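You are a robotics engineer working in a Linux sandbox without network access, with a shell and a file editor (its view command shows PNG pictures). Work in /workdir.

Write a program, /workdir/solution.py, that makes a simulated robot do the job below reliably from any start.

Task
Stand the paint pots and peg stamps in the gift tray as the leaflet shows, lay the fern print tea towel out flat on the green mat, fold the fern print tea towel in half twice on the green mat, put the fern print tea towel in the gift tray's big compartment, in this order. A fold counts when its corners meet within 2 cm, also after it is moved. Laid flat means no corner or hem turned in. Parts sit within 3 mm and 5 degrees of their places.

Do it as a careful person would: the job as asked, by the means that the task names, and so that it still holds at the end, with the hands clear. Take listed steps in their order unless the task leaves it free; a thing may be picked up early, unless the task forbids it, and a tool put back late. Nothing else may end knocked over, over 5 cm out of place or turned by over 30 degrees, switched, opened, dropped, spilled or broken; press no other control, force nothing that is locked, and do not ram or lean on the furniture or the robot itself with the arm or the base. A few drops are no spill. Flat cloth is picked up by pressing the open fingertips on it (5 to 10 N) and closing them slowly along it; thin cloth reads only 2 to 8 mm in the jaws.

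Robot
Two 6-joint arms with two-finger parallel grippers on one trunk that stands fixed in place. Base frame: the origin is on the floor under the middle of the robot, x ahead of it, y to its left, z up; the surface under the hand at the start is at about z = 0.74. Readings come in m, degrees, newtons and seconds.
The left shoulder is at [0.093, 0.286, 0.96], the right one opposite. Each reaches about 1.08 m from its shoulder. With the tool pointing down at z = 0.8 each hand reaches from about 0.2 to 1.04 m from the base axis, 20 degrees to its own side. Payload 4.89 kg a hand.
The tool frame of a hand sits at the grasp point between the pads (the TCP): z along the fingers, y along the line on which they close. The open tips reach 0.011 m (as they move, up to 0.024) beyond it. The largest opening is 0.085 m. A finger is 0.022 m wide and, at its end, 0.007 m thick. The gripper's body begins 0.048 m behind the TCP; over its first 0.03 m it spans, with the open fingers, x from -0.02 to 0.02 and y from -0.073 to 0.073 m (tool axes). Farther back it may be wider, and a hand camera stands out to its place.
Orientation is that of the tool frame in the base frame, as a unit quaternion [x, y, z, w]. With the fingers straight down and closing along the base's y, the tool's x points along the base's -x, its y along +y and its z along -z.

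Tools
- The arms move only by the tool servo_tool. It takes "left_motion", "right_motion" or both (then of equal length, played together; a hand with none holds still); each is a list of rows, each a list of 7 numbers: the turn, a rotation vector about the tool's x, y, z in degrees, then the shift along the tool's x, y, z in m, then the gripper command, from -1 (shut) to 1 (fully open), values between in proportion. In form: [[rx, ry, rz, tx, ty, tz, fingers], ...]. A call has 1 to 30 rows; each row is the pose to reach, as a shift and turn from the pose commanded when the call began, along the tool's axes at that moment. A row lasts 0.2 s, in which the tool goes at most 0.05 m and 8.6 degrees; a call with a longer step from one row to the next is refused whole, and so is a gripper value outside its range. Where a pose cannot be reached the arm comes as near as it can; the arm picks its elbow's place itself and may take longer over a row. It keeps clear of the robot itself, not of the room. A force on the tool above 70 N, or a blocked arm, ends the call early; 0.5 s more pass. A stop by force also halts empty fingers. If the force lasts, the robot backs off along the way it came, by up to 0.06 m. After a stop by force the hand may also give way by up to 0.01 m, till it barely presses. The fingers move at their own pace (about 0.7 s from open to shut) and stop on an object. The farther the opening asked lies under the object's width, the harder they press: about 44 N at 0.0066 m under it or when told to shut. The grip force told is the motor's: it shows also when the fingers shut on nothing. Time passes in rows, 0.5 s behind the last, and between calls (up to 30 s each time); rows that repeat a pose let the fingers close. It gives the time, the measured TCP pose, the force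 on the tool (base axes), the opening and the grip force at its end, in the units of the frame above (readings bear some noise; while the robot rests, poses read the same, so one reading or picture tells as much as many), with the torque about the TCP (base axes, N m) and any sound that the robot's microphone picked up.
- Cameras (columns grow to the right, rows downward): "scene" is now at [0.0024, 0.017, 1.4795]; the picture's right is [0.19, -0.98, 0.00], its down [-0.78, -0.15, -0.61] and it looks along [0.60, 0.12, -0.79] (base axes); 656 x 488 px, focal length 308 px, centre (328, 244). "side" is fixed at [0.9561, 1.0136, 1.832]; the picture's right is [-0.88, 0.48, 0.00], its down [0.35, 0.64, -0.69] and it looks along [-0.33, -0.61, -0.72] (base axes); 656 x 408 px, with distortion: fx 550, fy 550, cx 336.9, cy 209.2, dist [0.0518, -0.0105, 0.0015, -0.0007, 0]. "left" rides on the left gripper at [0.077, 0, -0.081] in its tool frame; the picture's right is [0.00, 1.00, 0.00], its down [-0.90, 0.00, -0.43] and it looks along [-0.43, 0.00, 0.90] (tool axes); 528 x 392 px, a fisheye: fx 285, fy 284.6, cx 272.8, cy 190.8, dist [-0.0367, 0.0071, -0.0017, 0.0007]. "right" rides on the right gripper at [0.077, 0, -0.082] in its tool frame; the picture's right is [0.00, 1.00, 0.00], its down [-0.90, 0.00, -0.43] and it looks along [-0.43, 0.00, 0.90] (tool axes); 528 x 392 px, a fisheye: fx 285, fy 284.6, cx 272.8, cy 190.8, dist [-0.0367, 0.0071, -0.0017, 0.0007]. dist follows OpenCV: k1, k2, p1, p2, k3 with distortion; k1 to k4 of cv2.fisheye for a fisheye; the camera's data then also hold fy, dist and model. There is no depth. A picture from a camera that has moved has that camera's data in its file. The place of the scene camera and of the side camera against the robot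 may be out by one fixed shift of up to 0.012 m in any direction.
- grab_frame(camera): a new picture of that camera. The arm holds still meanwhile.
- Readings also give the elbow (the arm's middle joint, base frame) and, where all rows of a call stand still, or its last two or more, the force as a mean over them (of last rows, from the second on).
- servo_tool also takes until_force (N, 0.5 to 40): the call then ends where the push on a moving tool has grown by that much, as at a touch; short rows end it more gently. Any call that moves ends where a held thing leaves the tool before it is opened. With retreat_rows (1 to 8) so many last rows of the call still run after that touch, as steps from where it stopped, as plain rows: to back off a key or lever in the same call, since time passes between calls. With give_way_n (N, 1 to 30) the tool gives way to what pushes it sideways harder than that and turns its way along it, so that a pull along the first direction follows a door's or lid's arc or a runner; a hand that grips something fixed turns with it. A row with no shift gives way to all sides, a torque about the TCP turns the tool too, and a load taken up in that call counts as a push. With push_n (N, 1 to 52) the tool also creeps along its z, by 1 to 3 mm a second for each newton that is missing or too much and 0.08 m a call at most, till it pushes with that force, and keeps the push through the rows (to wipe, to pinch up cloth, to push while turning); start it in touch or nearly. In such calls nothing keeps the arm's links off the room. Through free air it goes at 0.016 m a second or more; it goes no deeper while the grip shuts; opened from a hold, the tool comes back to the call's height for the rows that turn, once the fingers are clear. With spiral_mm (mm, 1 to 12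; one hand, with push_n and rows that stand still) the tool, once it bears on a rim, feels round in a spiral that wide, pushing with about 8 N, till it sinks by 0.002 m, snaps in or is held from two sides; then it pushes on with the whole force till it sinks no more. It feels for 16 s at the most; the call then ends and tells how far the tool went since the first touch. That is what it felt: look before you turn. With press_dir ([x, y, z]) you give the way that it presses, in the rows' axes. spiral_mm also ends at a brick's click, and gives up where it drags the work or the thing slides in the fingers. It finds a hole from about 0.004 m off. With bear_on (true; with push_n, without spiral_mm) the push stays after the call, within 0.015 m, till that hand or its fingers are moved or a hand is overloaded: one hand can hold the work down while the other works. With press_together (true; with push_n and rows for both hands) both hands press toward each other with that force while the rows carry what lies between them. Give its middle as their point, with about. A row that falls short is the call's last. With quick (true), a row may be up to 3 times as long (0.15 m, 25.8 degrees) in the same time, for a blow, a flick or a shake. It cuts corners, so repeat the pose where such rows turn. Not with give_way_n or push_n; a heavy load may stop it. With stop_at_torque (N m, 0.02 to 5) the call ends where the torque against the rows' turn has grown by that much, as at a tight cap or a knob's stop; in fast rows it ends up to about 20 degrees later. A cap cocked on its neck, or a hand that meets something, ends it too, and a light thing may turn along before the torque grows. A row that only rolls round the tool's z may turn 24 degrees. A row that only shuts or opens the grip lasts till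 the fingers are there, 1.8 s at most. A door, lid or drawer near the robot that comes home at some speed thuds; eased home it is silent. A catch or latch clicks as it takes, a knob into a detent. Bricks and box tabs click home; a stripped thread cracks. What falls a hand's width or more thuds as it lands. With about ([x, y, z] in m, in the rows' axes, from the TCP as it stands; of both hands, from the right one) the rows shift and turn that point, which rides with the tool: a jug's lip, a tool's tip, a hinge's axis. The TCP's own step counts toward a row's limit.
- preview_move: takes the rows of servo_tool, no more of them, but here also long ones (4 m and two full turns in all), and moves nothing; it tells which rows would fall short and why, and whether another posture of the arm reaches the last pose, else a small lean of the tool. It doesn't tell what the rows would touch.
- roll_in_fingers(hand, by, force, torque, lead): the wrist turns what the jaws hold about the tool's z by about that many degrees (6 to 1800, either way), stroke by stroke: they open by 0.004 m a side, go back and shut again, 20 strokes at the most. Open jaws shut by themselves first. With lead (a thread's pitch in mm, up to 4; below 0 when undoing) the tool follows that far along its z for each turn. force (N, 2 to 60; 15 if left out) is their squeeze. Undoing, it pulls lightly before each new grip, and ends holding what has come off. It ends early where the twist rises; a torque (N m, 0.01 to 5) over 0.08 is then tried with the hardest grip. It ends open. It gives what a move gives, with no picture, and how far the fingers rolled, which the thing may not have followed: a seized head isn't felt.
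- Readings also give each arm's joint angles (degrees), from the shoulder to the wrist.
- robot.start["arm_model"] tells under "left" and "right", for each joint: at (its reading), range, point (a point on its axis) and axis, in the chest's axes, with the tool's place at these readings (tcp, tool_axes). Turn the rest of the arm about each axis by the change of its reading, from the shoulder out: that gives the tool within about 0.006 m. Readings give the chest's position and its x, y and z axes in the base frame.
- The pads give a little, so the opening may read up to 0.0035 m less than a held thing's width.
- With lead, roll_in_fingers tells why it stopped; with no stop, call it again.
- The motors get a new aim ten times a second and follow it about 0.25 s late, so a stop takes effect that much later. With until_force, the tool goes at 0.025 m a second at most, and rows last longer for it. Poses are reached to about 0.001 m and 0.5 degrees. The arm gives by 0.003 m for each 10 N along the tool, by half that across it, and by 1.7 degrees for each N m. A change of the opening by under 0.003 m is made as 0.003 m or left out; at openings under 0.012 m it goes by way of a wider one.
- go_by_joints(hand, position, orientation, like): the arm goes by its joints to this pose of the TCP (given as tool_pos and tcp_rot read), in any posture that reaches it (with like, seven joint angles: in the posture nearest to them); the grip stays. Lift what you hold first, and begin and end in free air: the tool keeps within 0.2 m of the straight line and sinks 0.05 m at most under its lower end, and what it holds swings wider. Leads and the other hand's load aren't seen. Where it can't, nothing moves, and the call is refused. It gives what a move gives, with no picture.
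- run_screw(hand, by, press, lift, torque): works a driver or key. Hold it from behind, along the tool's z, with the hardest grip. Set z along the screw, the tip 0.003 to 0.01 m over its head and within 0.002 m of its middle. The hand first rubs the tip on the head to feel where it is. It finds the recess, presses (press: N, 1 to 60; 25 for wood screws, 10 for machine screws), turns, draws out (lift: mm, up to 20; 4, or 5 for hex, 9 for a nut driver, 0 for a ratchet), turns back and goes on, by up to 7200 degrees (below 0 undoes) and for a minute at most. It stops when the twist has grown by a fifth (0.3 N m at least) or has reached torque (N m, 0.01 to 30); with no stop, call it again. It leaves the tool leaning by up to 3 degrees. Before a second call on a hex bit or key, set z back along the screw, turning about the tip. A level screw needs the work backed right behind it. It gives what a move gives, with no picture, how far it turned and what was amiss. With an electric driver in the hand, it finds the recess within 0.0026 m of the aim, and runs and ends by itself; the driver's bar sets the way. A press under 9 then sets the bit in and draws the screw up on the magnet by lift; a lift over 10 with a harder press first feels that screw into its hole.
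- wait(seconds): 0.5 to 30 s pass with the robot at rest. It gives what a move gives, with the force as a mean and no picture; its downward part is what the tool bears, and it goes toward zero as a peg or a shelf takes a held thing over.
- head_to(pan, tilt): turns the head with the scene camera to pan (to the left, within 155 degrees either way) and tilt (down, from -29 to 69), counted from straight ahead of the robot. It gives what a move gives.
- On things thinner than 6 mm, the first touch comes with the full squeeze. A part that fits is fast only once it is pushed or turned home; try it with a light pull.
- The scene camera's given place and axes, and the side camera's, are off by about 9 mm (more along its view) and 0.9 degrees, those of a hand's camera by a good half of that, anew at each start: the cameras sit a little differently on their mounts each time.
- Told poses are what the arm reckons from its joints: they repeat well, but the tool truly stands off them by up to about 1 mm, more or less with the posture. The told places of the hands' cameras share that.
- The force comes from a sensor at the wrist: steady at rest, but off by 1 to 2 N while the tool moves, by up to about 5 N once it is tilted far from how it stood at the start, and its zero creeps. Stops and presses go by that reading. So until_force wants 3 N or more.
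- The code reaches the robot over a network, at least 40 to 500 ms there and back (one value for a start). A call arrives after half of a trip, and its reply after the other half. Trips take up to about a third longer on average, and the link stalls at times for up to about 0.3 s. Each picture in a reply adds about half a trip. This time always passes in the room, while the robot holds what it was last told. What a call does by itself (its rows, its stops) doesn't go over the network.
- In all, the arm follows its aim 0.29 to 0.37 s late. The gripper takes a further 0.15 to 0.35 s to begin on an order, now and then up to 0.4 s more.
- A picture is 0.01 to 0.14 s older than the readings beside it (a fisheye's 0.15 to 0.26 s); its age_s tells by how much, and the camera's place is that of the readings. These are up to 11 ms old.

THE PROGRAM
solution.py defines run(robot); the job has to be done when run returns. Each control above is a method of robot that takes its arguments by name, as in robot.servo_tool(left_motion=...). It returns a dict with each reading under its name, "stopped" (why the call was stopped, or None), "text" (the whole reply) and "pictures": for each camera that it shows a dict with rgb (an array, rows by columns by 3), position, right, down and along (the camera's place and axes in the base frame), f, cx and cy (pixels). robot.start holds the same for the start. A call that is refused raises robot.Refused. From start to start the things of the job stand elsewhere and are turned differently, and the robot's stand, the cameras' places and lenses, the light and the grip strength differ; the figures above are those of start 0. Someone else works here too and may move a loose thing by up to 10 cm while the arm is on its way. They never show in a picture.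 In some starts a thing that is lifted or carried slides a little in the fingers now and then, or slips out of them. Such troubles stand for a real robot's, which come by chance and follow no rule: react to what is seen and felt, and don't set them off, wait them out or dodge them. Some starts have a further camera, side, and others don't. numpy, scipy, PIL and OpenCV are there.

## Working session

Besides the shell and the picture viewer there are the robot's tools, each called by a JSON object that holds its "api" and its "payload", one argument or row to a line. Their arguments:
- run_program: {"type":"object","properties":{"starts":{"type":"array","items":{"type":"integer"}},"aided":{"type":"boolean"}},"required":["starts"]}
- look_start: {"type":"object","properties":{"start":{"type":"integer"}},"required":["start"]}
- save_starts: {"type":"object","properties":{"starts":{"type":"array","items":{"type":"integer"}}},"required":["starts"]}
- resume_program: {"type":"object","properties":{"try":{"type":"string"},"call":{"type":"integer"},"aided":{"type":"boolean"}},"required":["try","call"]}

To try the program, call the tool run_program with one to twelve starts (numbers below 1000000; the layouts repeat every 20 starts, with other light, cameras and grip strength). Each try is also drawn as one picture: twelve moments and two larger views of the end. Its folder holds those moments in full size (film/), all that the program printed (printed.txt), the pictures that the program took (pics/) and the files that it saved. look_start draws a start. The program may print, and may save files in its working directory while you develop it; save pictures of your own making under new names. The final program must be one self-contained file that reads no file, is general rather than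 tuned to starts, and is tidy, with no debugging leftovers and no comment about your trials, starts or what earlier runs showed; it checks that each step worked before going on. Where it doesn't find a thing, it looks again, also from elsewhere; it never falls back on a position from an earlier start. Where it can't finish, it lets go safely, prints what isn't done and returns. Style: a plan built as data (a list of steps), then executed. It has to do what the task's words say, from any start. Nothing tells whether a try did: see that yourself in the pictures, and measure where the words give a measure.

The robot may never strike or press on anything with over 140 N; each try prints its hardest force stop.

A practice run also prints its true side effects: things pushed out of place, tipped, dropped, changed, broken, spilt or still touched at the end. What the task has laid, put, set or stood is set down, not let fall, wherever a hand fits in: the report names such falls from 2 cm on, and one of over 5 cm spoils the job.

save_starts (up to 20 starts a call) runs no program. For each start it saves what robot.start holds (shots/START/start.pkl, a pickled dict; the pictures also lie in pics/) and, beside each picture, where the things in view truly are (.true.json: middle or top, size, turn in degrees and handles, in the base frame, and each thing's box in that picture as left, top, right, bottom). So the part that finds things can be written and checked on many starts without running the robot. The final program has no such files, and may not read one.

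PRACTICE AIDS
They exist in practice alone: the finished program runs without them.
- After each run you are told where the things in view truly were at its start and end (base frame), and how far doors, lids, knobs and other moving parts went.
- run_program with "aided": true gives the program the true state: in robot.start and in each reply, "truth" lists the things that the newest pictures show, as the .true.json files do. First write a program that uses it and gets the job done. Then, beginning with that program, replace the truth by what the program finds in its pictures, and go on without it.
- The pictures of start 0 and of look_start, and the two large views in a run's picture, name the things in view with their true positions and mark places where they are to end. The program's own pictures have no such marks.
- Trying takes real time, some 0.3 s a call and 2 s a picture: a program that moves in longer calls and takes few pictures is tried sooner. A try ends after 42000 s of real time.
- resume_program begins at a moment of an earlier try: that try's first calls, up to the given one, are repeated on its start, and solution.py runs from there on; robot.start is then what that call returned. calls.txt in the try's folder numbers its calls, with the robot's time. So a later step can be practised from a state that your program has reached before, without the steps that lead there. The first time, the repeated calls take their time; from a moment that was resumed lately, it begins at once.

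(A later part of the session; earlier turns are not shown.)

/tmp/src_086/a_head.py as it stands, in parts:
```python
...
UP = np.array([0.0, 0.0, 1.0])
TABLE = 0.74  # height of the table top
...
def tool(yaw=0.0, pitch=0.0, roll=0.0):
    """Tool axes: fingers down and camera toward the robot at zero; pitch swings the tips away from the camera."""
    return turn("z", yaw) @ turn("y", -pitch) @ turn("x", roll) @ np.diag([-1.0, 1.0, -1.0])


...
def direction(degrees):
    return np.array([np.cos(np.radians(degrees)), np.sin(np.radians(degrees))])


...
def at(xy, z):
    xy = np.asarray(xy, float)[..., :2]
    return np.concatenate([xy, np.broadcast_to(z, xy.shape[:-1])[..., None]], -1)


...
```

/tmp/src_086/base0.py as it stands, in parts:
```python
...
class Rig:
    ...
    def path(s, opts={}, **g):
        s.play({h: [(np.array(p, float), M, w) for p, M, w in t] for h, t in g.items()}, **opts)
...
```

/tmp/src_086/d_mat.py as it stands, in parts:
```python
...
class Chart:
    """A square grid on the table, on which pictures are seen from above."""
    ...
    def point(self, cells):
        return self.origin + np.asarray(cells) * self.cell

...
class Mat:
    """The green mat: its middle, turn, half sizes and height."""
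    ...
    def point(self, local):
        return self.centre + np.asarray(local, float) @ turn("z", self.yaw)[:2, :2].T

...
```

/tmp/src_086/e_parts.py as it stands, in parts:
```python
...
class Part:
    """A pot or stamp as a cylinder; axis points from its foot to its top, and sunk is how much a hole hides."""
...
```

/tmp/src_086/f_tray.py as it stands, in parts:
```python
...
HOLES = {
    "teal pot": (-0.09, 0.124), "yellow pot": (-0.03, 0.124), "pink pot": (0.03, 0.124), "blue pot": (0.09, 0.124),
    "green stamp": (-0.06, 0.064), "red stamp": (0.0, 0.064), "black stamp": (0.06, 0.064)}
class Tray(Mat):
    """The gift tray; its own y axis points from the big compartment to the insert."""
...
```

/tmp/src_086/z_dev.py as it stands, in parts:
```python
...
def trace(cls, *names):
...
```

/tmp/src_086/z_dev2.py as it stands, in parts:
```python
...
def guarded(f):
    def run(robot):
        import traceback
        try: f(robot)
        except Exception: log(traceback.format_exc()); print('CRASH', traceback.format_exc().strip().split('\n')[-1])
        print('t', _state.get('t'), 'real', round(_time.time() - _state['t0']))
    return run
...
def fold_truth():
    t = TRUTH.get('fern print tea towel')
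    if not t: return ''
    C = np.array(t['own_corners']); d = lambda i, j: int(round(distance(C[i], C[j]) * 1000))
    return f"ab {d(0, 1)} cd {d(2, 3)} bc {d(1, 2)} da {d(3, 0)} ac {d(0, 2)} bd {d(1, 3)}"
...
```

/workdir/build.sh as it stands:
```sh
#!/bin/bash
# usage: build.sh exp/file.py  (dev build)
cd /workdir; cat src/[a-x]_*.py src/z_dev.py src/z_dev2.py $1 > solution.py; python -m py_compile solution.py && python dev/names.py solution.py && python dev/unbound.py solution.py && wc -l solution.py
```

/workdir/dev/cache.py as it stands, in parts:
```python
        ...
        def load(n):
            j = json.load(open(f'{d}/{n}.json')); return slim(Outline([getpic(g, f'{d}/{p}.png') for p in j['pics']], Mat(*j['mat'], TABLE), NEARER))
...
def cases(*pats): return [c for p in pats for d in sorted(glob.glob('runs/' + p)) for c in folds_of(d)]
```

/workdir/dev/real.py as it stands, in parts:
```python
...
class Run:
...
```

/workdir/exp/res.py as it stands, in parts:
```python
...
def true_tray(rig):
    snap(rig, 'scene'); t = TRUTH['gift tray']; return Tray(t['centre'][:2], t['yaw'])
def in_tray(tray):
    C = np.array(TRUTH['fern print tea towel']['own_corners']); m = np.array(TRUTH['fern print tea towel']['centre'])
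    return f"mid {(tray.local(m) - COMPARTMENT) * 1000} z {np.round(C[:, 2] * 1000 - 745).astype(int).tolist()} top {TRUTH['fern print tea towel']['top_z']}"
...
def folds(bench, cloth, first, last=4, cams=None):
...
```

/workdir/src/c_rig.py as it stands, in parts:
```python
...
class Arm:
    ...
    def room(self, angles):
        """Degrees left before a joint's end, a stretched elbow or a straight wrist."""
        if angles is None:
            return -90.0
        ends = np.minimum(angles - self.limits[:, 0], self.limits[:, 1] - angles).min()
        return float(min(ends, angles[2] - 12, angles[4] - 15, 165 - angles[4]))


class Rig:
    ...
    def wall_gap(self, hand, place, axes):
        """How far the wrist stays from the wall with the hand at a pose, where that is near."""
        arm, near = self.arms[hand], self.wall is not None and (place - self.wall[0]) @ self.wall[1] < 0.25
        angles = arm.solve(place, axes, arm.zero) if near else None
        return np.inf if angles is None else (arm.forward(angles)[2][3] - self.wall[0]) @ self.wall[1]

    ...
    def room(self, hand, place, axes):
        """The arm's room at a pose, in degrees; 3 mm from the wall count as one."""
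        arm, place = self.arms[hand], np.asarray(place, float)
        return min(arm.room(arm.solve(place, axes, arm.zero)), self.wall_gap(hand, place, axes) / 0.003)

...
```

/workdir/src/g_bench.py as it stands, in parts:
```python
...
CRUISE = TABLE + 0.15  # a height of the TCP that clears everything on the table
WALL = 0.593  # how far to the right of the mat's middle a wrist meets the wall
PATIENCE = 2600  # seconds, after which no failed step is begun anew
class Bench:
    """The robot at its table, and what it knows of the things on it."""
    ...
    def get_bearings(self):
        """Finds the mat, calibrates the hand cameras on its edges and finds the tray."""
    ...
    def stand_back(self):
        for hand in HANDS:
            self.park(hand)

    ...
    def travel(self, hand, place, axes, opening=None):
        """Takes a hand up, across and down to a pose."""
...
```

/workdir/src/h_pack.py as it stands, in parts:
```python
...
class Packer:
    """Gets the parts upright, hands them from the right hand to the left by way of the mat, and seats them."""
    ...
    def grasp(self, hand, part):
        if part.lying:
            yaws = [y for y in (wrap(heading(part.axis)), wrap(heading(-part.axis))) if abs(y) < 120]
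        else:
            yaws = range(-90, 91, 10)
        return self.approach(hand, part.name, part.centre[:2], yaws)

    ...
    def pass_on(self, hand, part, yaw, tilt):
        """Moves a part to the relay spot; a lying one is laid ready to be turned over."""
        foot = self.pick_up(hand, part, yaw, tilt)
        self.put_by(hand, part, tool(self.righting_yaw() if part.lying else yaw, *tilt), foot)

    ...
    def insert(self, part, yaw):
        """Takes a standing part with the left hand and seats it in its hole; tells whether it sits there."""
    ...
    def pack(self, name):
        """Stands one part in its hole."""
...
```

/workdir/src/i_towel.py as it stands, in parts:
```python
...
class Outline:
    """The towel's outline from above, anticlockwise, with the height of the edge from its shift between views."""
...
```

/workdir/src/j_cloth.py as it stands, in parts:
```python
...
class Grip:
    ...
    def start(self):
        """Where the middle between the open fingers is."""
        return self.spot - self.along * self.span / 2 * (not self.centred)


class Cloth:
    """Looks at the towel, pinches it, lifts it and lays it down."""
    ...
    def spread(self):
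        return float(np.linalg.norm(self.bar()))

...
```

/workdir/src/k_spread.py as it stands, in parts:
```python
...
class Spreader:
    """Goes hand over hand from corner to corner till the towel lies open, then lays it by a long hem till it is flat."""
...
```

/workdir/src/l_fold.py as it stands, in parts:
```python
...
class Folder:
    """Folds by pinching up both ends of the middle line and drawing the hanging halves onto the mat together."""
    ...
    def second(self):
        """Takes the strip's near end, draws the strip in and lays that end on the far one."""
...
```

View /workdir/dev/m.png

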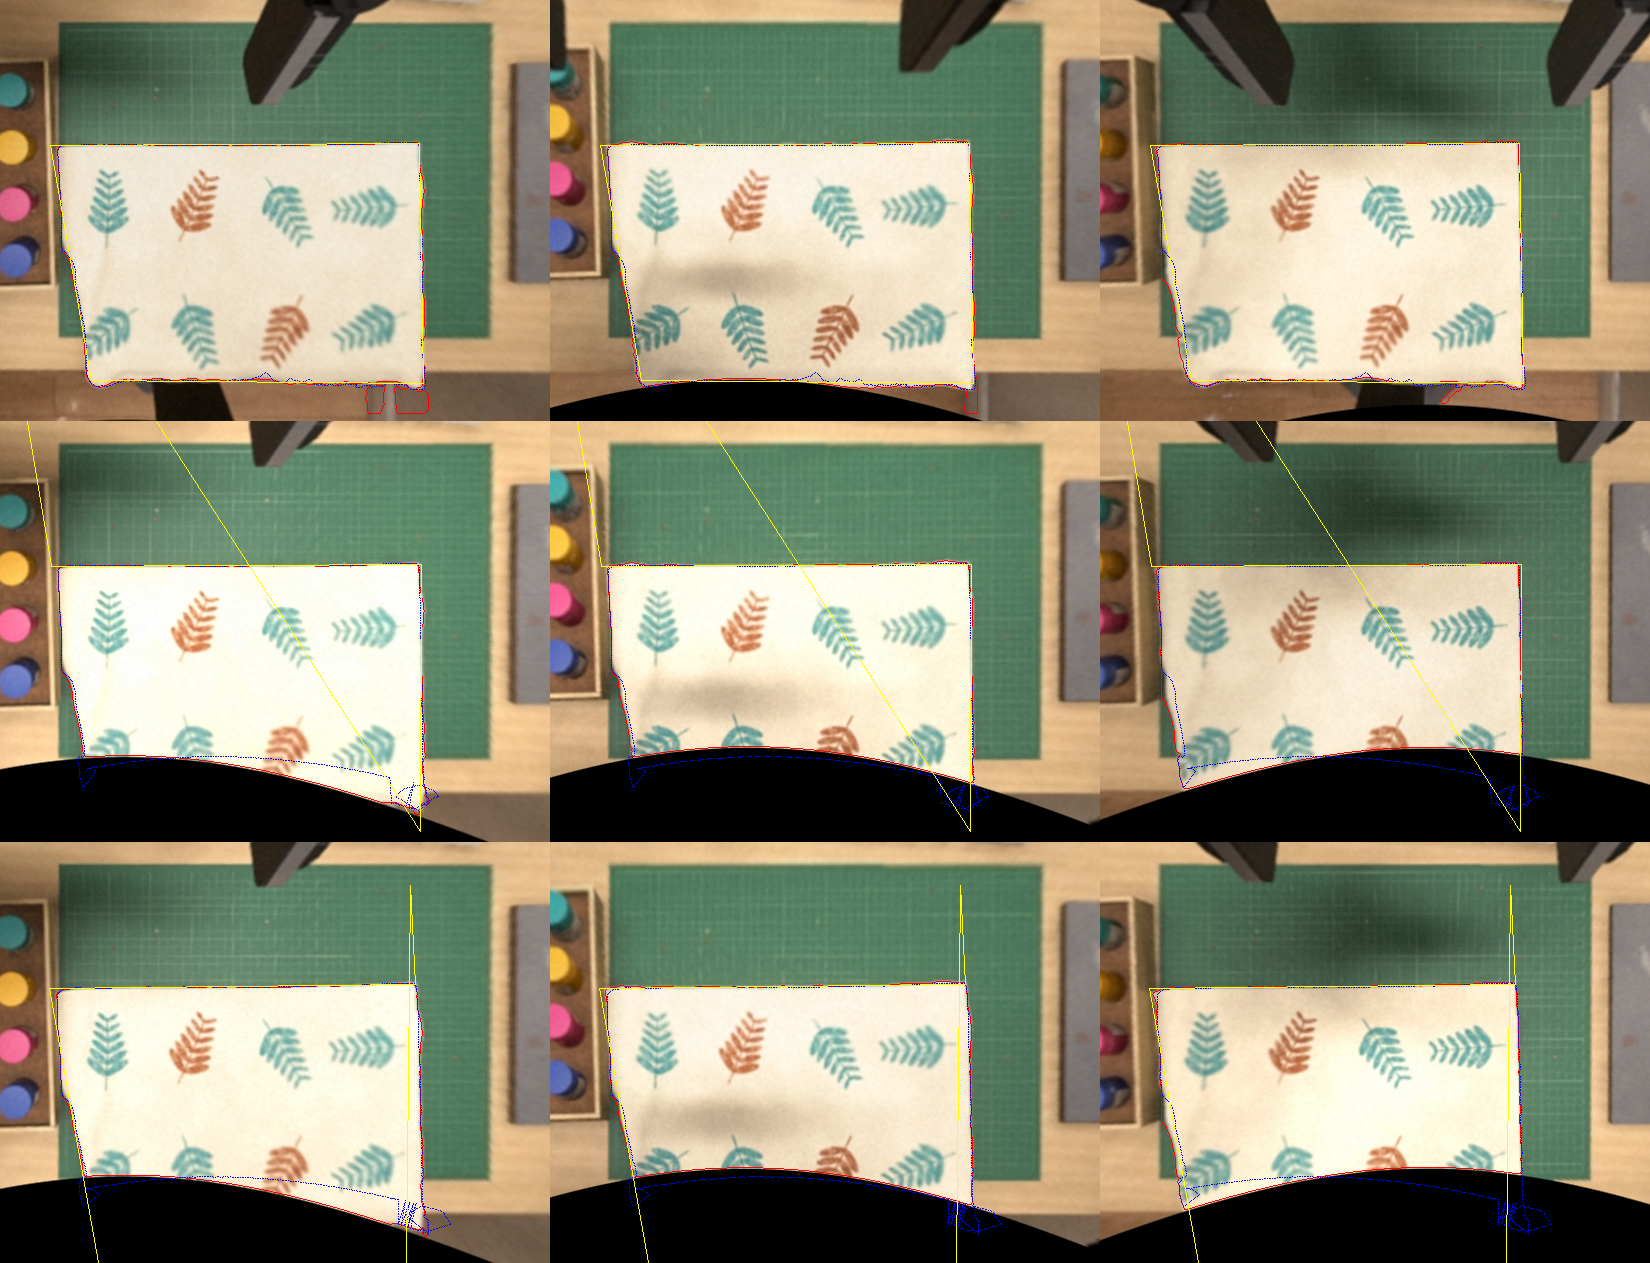

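```bash
cd /workdir; cat > dev/t_mock2.py <<'E'
import sys; sys.path.insert(0, 'dev')
from cache import *
from scipy.spatial.transform import Rotation as R
class Mock:
    class Refused(Exception): pass
    def __init__(s): s.start = start; s.r = {k: v for k, v in start.items() if k != 'pictures'}; s.calls = []; s.rig = None; s.low = {}; s.gap = 9
    def servo_tool(s, **k):
        s.calls.append(k); s.r = dict(s.r, stopped=None)
        for h in ('left', 'right'):
            if h + '_motion' in k:
                rows = np.array(k[h + '_motion']); assert len(rows) <= 30 and np.linalg.norm(np.diff(np.r_[[np.zeros(3)], rows[:, 3:6]], axis=0), axis=1).max() <= 0.05, rows
                F = R.from_quat(s.r[h + '_tcp_rot']); P = np.array(s.r[h + '_tool_pos'])
                for row in (rows if s.every else rows[-1:]):
                    p, a = P + F.apply(row[3:6]), F * R.from_rotvec(row[:3], degrees=True)
                    s.low[h] = min(s.low.get(h, 99), s.rig.room(h, p, a.as_matrix())); s.gap = min(s.gap, s.rig.wall_gap(h, p, a.as_matrix()))
                s.r[h + '_tool_pos'] = p; s.r[h + '_tcp_rot'] = a.as_quat(); s.r[h + '_grip_width'] = max(s.w, (row[6] + 1) * 0.0425)
        return s.r
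def make(mat, w=0.004, every=False):
    m = Mock(); m.w, m.every = w, every; b = Bench(m); m.rig = b.rig; b.mat = mat; b.tray = Tray(mat.point([0, 0.43]), -85)
    b.rig.wall = at(mat.point([0, -WALL]), 0.0), at(direction(mat.yaw + 90), 0.0); b.rig.picture = lambda h: None; b.stand_back(); m.low = {}; m.gap = 9; return m, b
for c in cases('085_*'):
    d = 'runs/085_start' + c['name'][-3:]; j = json.load(open(sorted(glob.glob(d + '/o*.json'))[0])); mat = Mat(*j['mat'], TABLE)
    m, b = make(mat); cl = Cloth(b); f = Folder(cl); seq = [c['strip'], c['quarter']]; cl.outline = c['flat']
    def look(*a): cl.outline = seq.pop(0); return cl.outline
    cl.look = look; Outline.shift = lambda *a: np.zeros(2); txt = ''
    for step in (f.first, f.second):
        m.low = {}
        try: step()
        except Trouble as e: txt += f' [{e}]'
        txt += f' {step.__name__} ' + str({h: round(v) for h, v in m.low.items()})
    print(c['name'], mat.centre * 1000, round(mat.yaw, 1), mat.half * 1000, txt)
r = Run('runs/086_start124'); mat = r.mat
for y in (-0.47, -0.5, -0.53, -0.56):
  for x in (-0.1, 0.1):
    txt = ''
    for ax in (None, 0, 30, 60, 90, -30):
        m, b = make(mat, 0.04, True); p = Packer(b); name = list(HOLES)[0]
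        part = Part(name, at(mat.point([x, y]), TABLE + 0.02), UP if ax is None else at(direction(ax), 0.0)); b.loose[name] = part
        b.look('right', mat.point([0.1, -0.52])); gr = p.grasp('right', part)
        if gr is None: txt += ' none'; continue
        b.travel('right', at(part.centre, part.centre[2] + part.rise + 0.055), tool(*gr), 0.06)
        p.chart = Chart(mat.centre, np.array([0.25, 0.75]), 0.008); p.covered = np.linalg.norm(p.chart.points - mat.point([0.08, -0.05]), axis=-1) < 0.1; p.relay = mat.point([-0.08, 0.12])
        p.pass_on('right', part, gr[0], gr[1:]); txt += f" {tuple(int(v) for v in gr)} gap {m.gap * 1000:.0f}"
    print(x, y, txt)
E
time python dev/t_mock2.py
```

```text
85/100 [575.  70.] -0.1 [190. 259.]  first {'left': 10, 'right': 17} second {'left': 21, 'right': 18}
85/101 [776. -80.] 0.1 [190. 260.]  [the corners of the fold don't meet] first {'left': 15, 'right': 35} second {'left': 8, 'right': -7}
85/102 [725.  70.] -0.0 [189. 259.]  first {'left': 15, 'right': 38} second {'left': -90, 'right': -4}
85/105 [675.  70.] -0.1 [189. 259.]  first {'left': 11, 'right': 30} second {'left': -90, 'right': -4}
85/106 [775.  20.] 0.0 [190. 260.]  first {'left': 15, 'right': 40} second {'left': -90, 'right': 17}
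85/108 [774. -30.] -0.1 [190. 260.]  first {'left': 14, 'right': 37} second {'left': -90, 'right': -6}
85/111 [725.  70.] 0.0 [190. 260.]  first {'left': 16, 'right': 38} second {'left': -90, 'right': -3}
85/112 [675. -31.] -0.0 [190. 260.]  first {'left': 11, 'right': 23} second {'left': -90, 'right': -90}
85/114 [774.  20.] -0.1 [190. 259.]  first {'left': 12, 'right': 40} second {'left': -90, 'right': -6}
85/117 [724.  70.] -0.1 [190. 260.]  [the corners of the fold don't meet] first {'left': 16, 'right': 37} second {'left': -90, 'right': 0}
85/119 [725. -30.] 0.0 [190. 260.]  first {'left': 16, 'right': 30} second {'left': -90, 'right': 1}
-0.1 -0.47  (0, 0, 0) gap 12 (0, 0, 0) gap 12 (30, 0, 0) gap 12 (60, 0, 0) gap 12 (90, 0, 0) gap 12 (-30, 0, 0) gap 12
0.1 -0.47  (0, 0, 0) gap 12 (0, 0, 0) gap 12 (30, 0, 0) gap 12 (60, 0, 0) gap 12 (90, 0, 0) gap 12 (-30, 0, 0) gap 9
-0.1 -0.5  (0, 12, 0) gap 10 (0, 12, 0) gap 10 (30, -12, 0) gap 12 (60, -12, 0) gap 12 (-90, 12, 0) gap 7 (-30, 12, 0) gap 8
0.1 -0.5  (-30, 12, 0) gap 7 (0, 0, -10) gap 12 (30, -24, 0) gap 12 (60, -12, 0) gap 12 (-90, 12, 0) gap 6 (-30, 12, 0) gap 7
-0.1 -0.53  (-40, 12, 0) gap 6 (0, 0, -10) gap 12 (30, -24, 0) gap 8 (60, -12, 0) gap 12 (-90, 12, 0) gap 5 (-30, 24, 0) gap 7
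0.1 -0.53  (-40, 24, 0) gap 6 (0, 0, -18) gap 12 (30, 0, -18) gap 12 (60, -24, 0) gap 12 (-90, 24, 0) gap 6 (-30, 0, -18) gap 12
-0.1 -0.56  (-40, 24, 0) gap 5 (0, 0, -18) gap 12 (30, 0, -18) gap 12 (60, -24, 0) gap 9 (-90, 24, 0) gap 5 none
0.1 -0.56  (-60, 24, 0) gap 4 none none none (-90, 24, 0) gap 4 none
real	0m17.587s
user	0m17.655s
sys	0m0.065s
```

```bash
cd /workdir; sed -i 's/^WALL = 0.593 /WALL = 0.59 /' src/g_bench.py; python - <<'E'
import sys; sys.argv=['x']
src = open('dev/t_mock2.py').read().split("for c in cases")[0].replace("s.low[h] = min(", "s.log = getattr(s, 'log', []) + [(len(s.calls), h[0], round(s.rig.room(h, p, a.as_matrix())))]; s.low[h] = min(")
exec(src)
for c in cases('085_start10[58]', '085_start112'):
    d = 'runs/085_start' + c['name'][-3:]; j = json.load(open(sorted(glob.glob(d + '/o*.json'))[0])); mat = Mat(*j['mat'], TABLE)
    m, b = make(mat); cl = Cloth(b); f = Folder(cl); cl.outline = c['strip']; cl.look = lambda *a: c['quarter']; Outline.shift = lambda *a: np.zeros(2); m.log = []
    f.second(); print(m.log)
E
cat > exp/e3.py <<'E'
trace(Spreader, 'hang', 'lay_by_diagonal', 'lay_by_hem', 'lay_flat', 'turn_over')
trace(Packer, 'hover', 'pass_on')
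_state['cap'] = 700
def run_(robot):
    bench = Bench(robot); cloth = Cloth(bench); sp = Spreader(cloth); bench.get_bearings()
    if bench.mat.centre[0] < 0.6:
        p = Packer(bench)
        for name in HOLES: p.pack(name); print(name, _state['t'])
        return
    bench.tray = true_tray(bench.rig)
    _state['cap'] = 620; sp.spread(); print('flat', _state['t'], sp.lays)
    _state['cap'] = 760; folds(bench, cloth, 0, cams=['scene'])
    log('END', in_tray(bench.tray), fold_truth())
run = guarded(lambda robot: run_(Spy(robot)))
E
sed -n 1,99p src/z_dev2.py | grep -n "def \|snap" | head -30
```

```text
[(3, 'l', 33), (4, 'r', 29), (5, 'l', 31), (5, 'r', 28), (6, 'l', 28), (6, 'r', 24), (7, 'l', 43), (7, 'r', 40), (8, 'l', 69), (8, 'r', 66), (9, 'l', 54), (9, 'r', 57), (10, 'l', 24), (10, 'r', 28), (11, 'l', 18), (11, 'r', 23), (12, 'l', 18), (12, 'r', 23), (13, 'l', -90), (13, 'r', -4)]
[(3, 'l', 34), (4, 'r', 49), (5, 'l', 33), (5, 'r', 47), (6, 'l', 22), (6, 'r', 38), (7, 'l', 40), (7, 'r', 54), (8, 'l', 68), (8, 'r', 71), (9, 'l', 53), (9, 'r', 37), (10, 'l', 21), (10, 'r', 21), (11, 'l', 14), (11, 'r', 15), (12, 'l', 14), (12, 'r', 15), (13, 'l', -90), (13, 'r', -6)]
[(3, 'l', 33), (4, 'r', 30), (5, 'l', 31), (5, 'r', 28), (6, 'l', 28), (6, 'r', 24), (7, 'l', 43), (7, 'r', 40), (8, 'l', 69), (8, 'r', 67), (9, 'l', 54), (9, 'r', 56), (10, 'l', 24), (10, 'r', 26), (11, 'l', 19), (11, 'r', 20), (12, 'l', 19), (12, 'r', 20), (13, 'l', -90), (13, 'r', -90)]
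1:def draw_outline(o, pictures, name, marks=()):
9:    def px(p):
24:def towel_truth():
30:def _spy_outline(self, pictures, mat, *a):
38:def _spy_shift(self, *a):
41:def nearest_corner(rig, hand):
47:def _spy_pinch(self, grips):
49:    def px(p):
62:def _spy_stretch(self, longest):
64:    log('stretch %.3f -> %.3f of %.3f' % (d, distance(self.tips('left'), self.tips('right')), longest), [self.rig.width(h) for h in HANDS], [nearest_corner(self.rig, h) for h in HANDS] if TRUTH and snap(self.rig) is None else '')
67:def _spy_check(self, stopped):
71:def guarded(f):
72:    def run(robot):
78:def snap(rig, cam='scene', note=None):
82:def fold_truth():
87:def corner_text():
92:def spy_swings(*cams):
94:    def note(self, what):
95:        for cam in cams: snap(self.rig, cam)
97:    def swing(self, *a, **k): _swing(self, *a, **k); note(self, 'swing')
98:    def release(self, *a, **k): _release(self, *a, **k); note(self, 'release')
```

```bash
cd /workdir; cat exp/r16.py exp/e3.py > exp/res.py; ./build.sh exp/res.py; sed -n 71,81p src/z_dev2.py
```

```text
ATTR? outline min 567
2479 solution.py
def guarded(f):
    def run(robot):
        import traceback
        try: f(robot)
        except Exception: log(traceback.format_exc()); print('CRASH', traceback.format_exc().strip().split('\n')[-1])
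        print('t', _state.get('t'), 'real', round(_time.time() - _state['t0']))
    return run
def snap(rig, cam='scene', note=None):
    rgb = rig.robot.grab_frame(camera=cam)['pictures'][cam]['rgb']; _state['s'] = _state.get('s', 0) + 1
    cv2.imwrite(f"s{_state['s']:02d}.png", np.ascontiguousarray(rgb[..., ::-1]))
    if note is not None: log(f"s{_state['s']:02d}", note, towel_truth())
```

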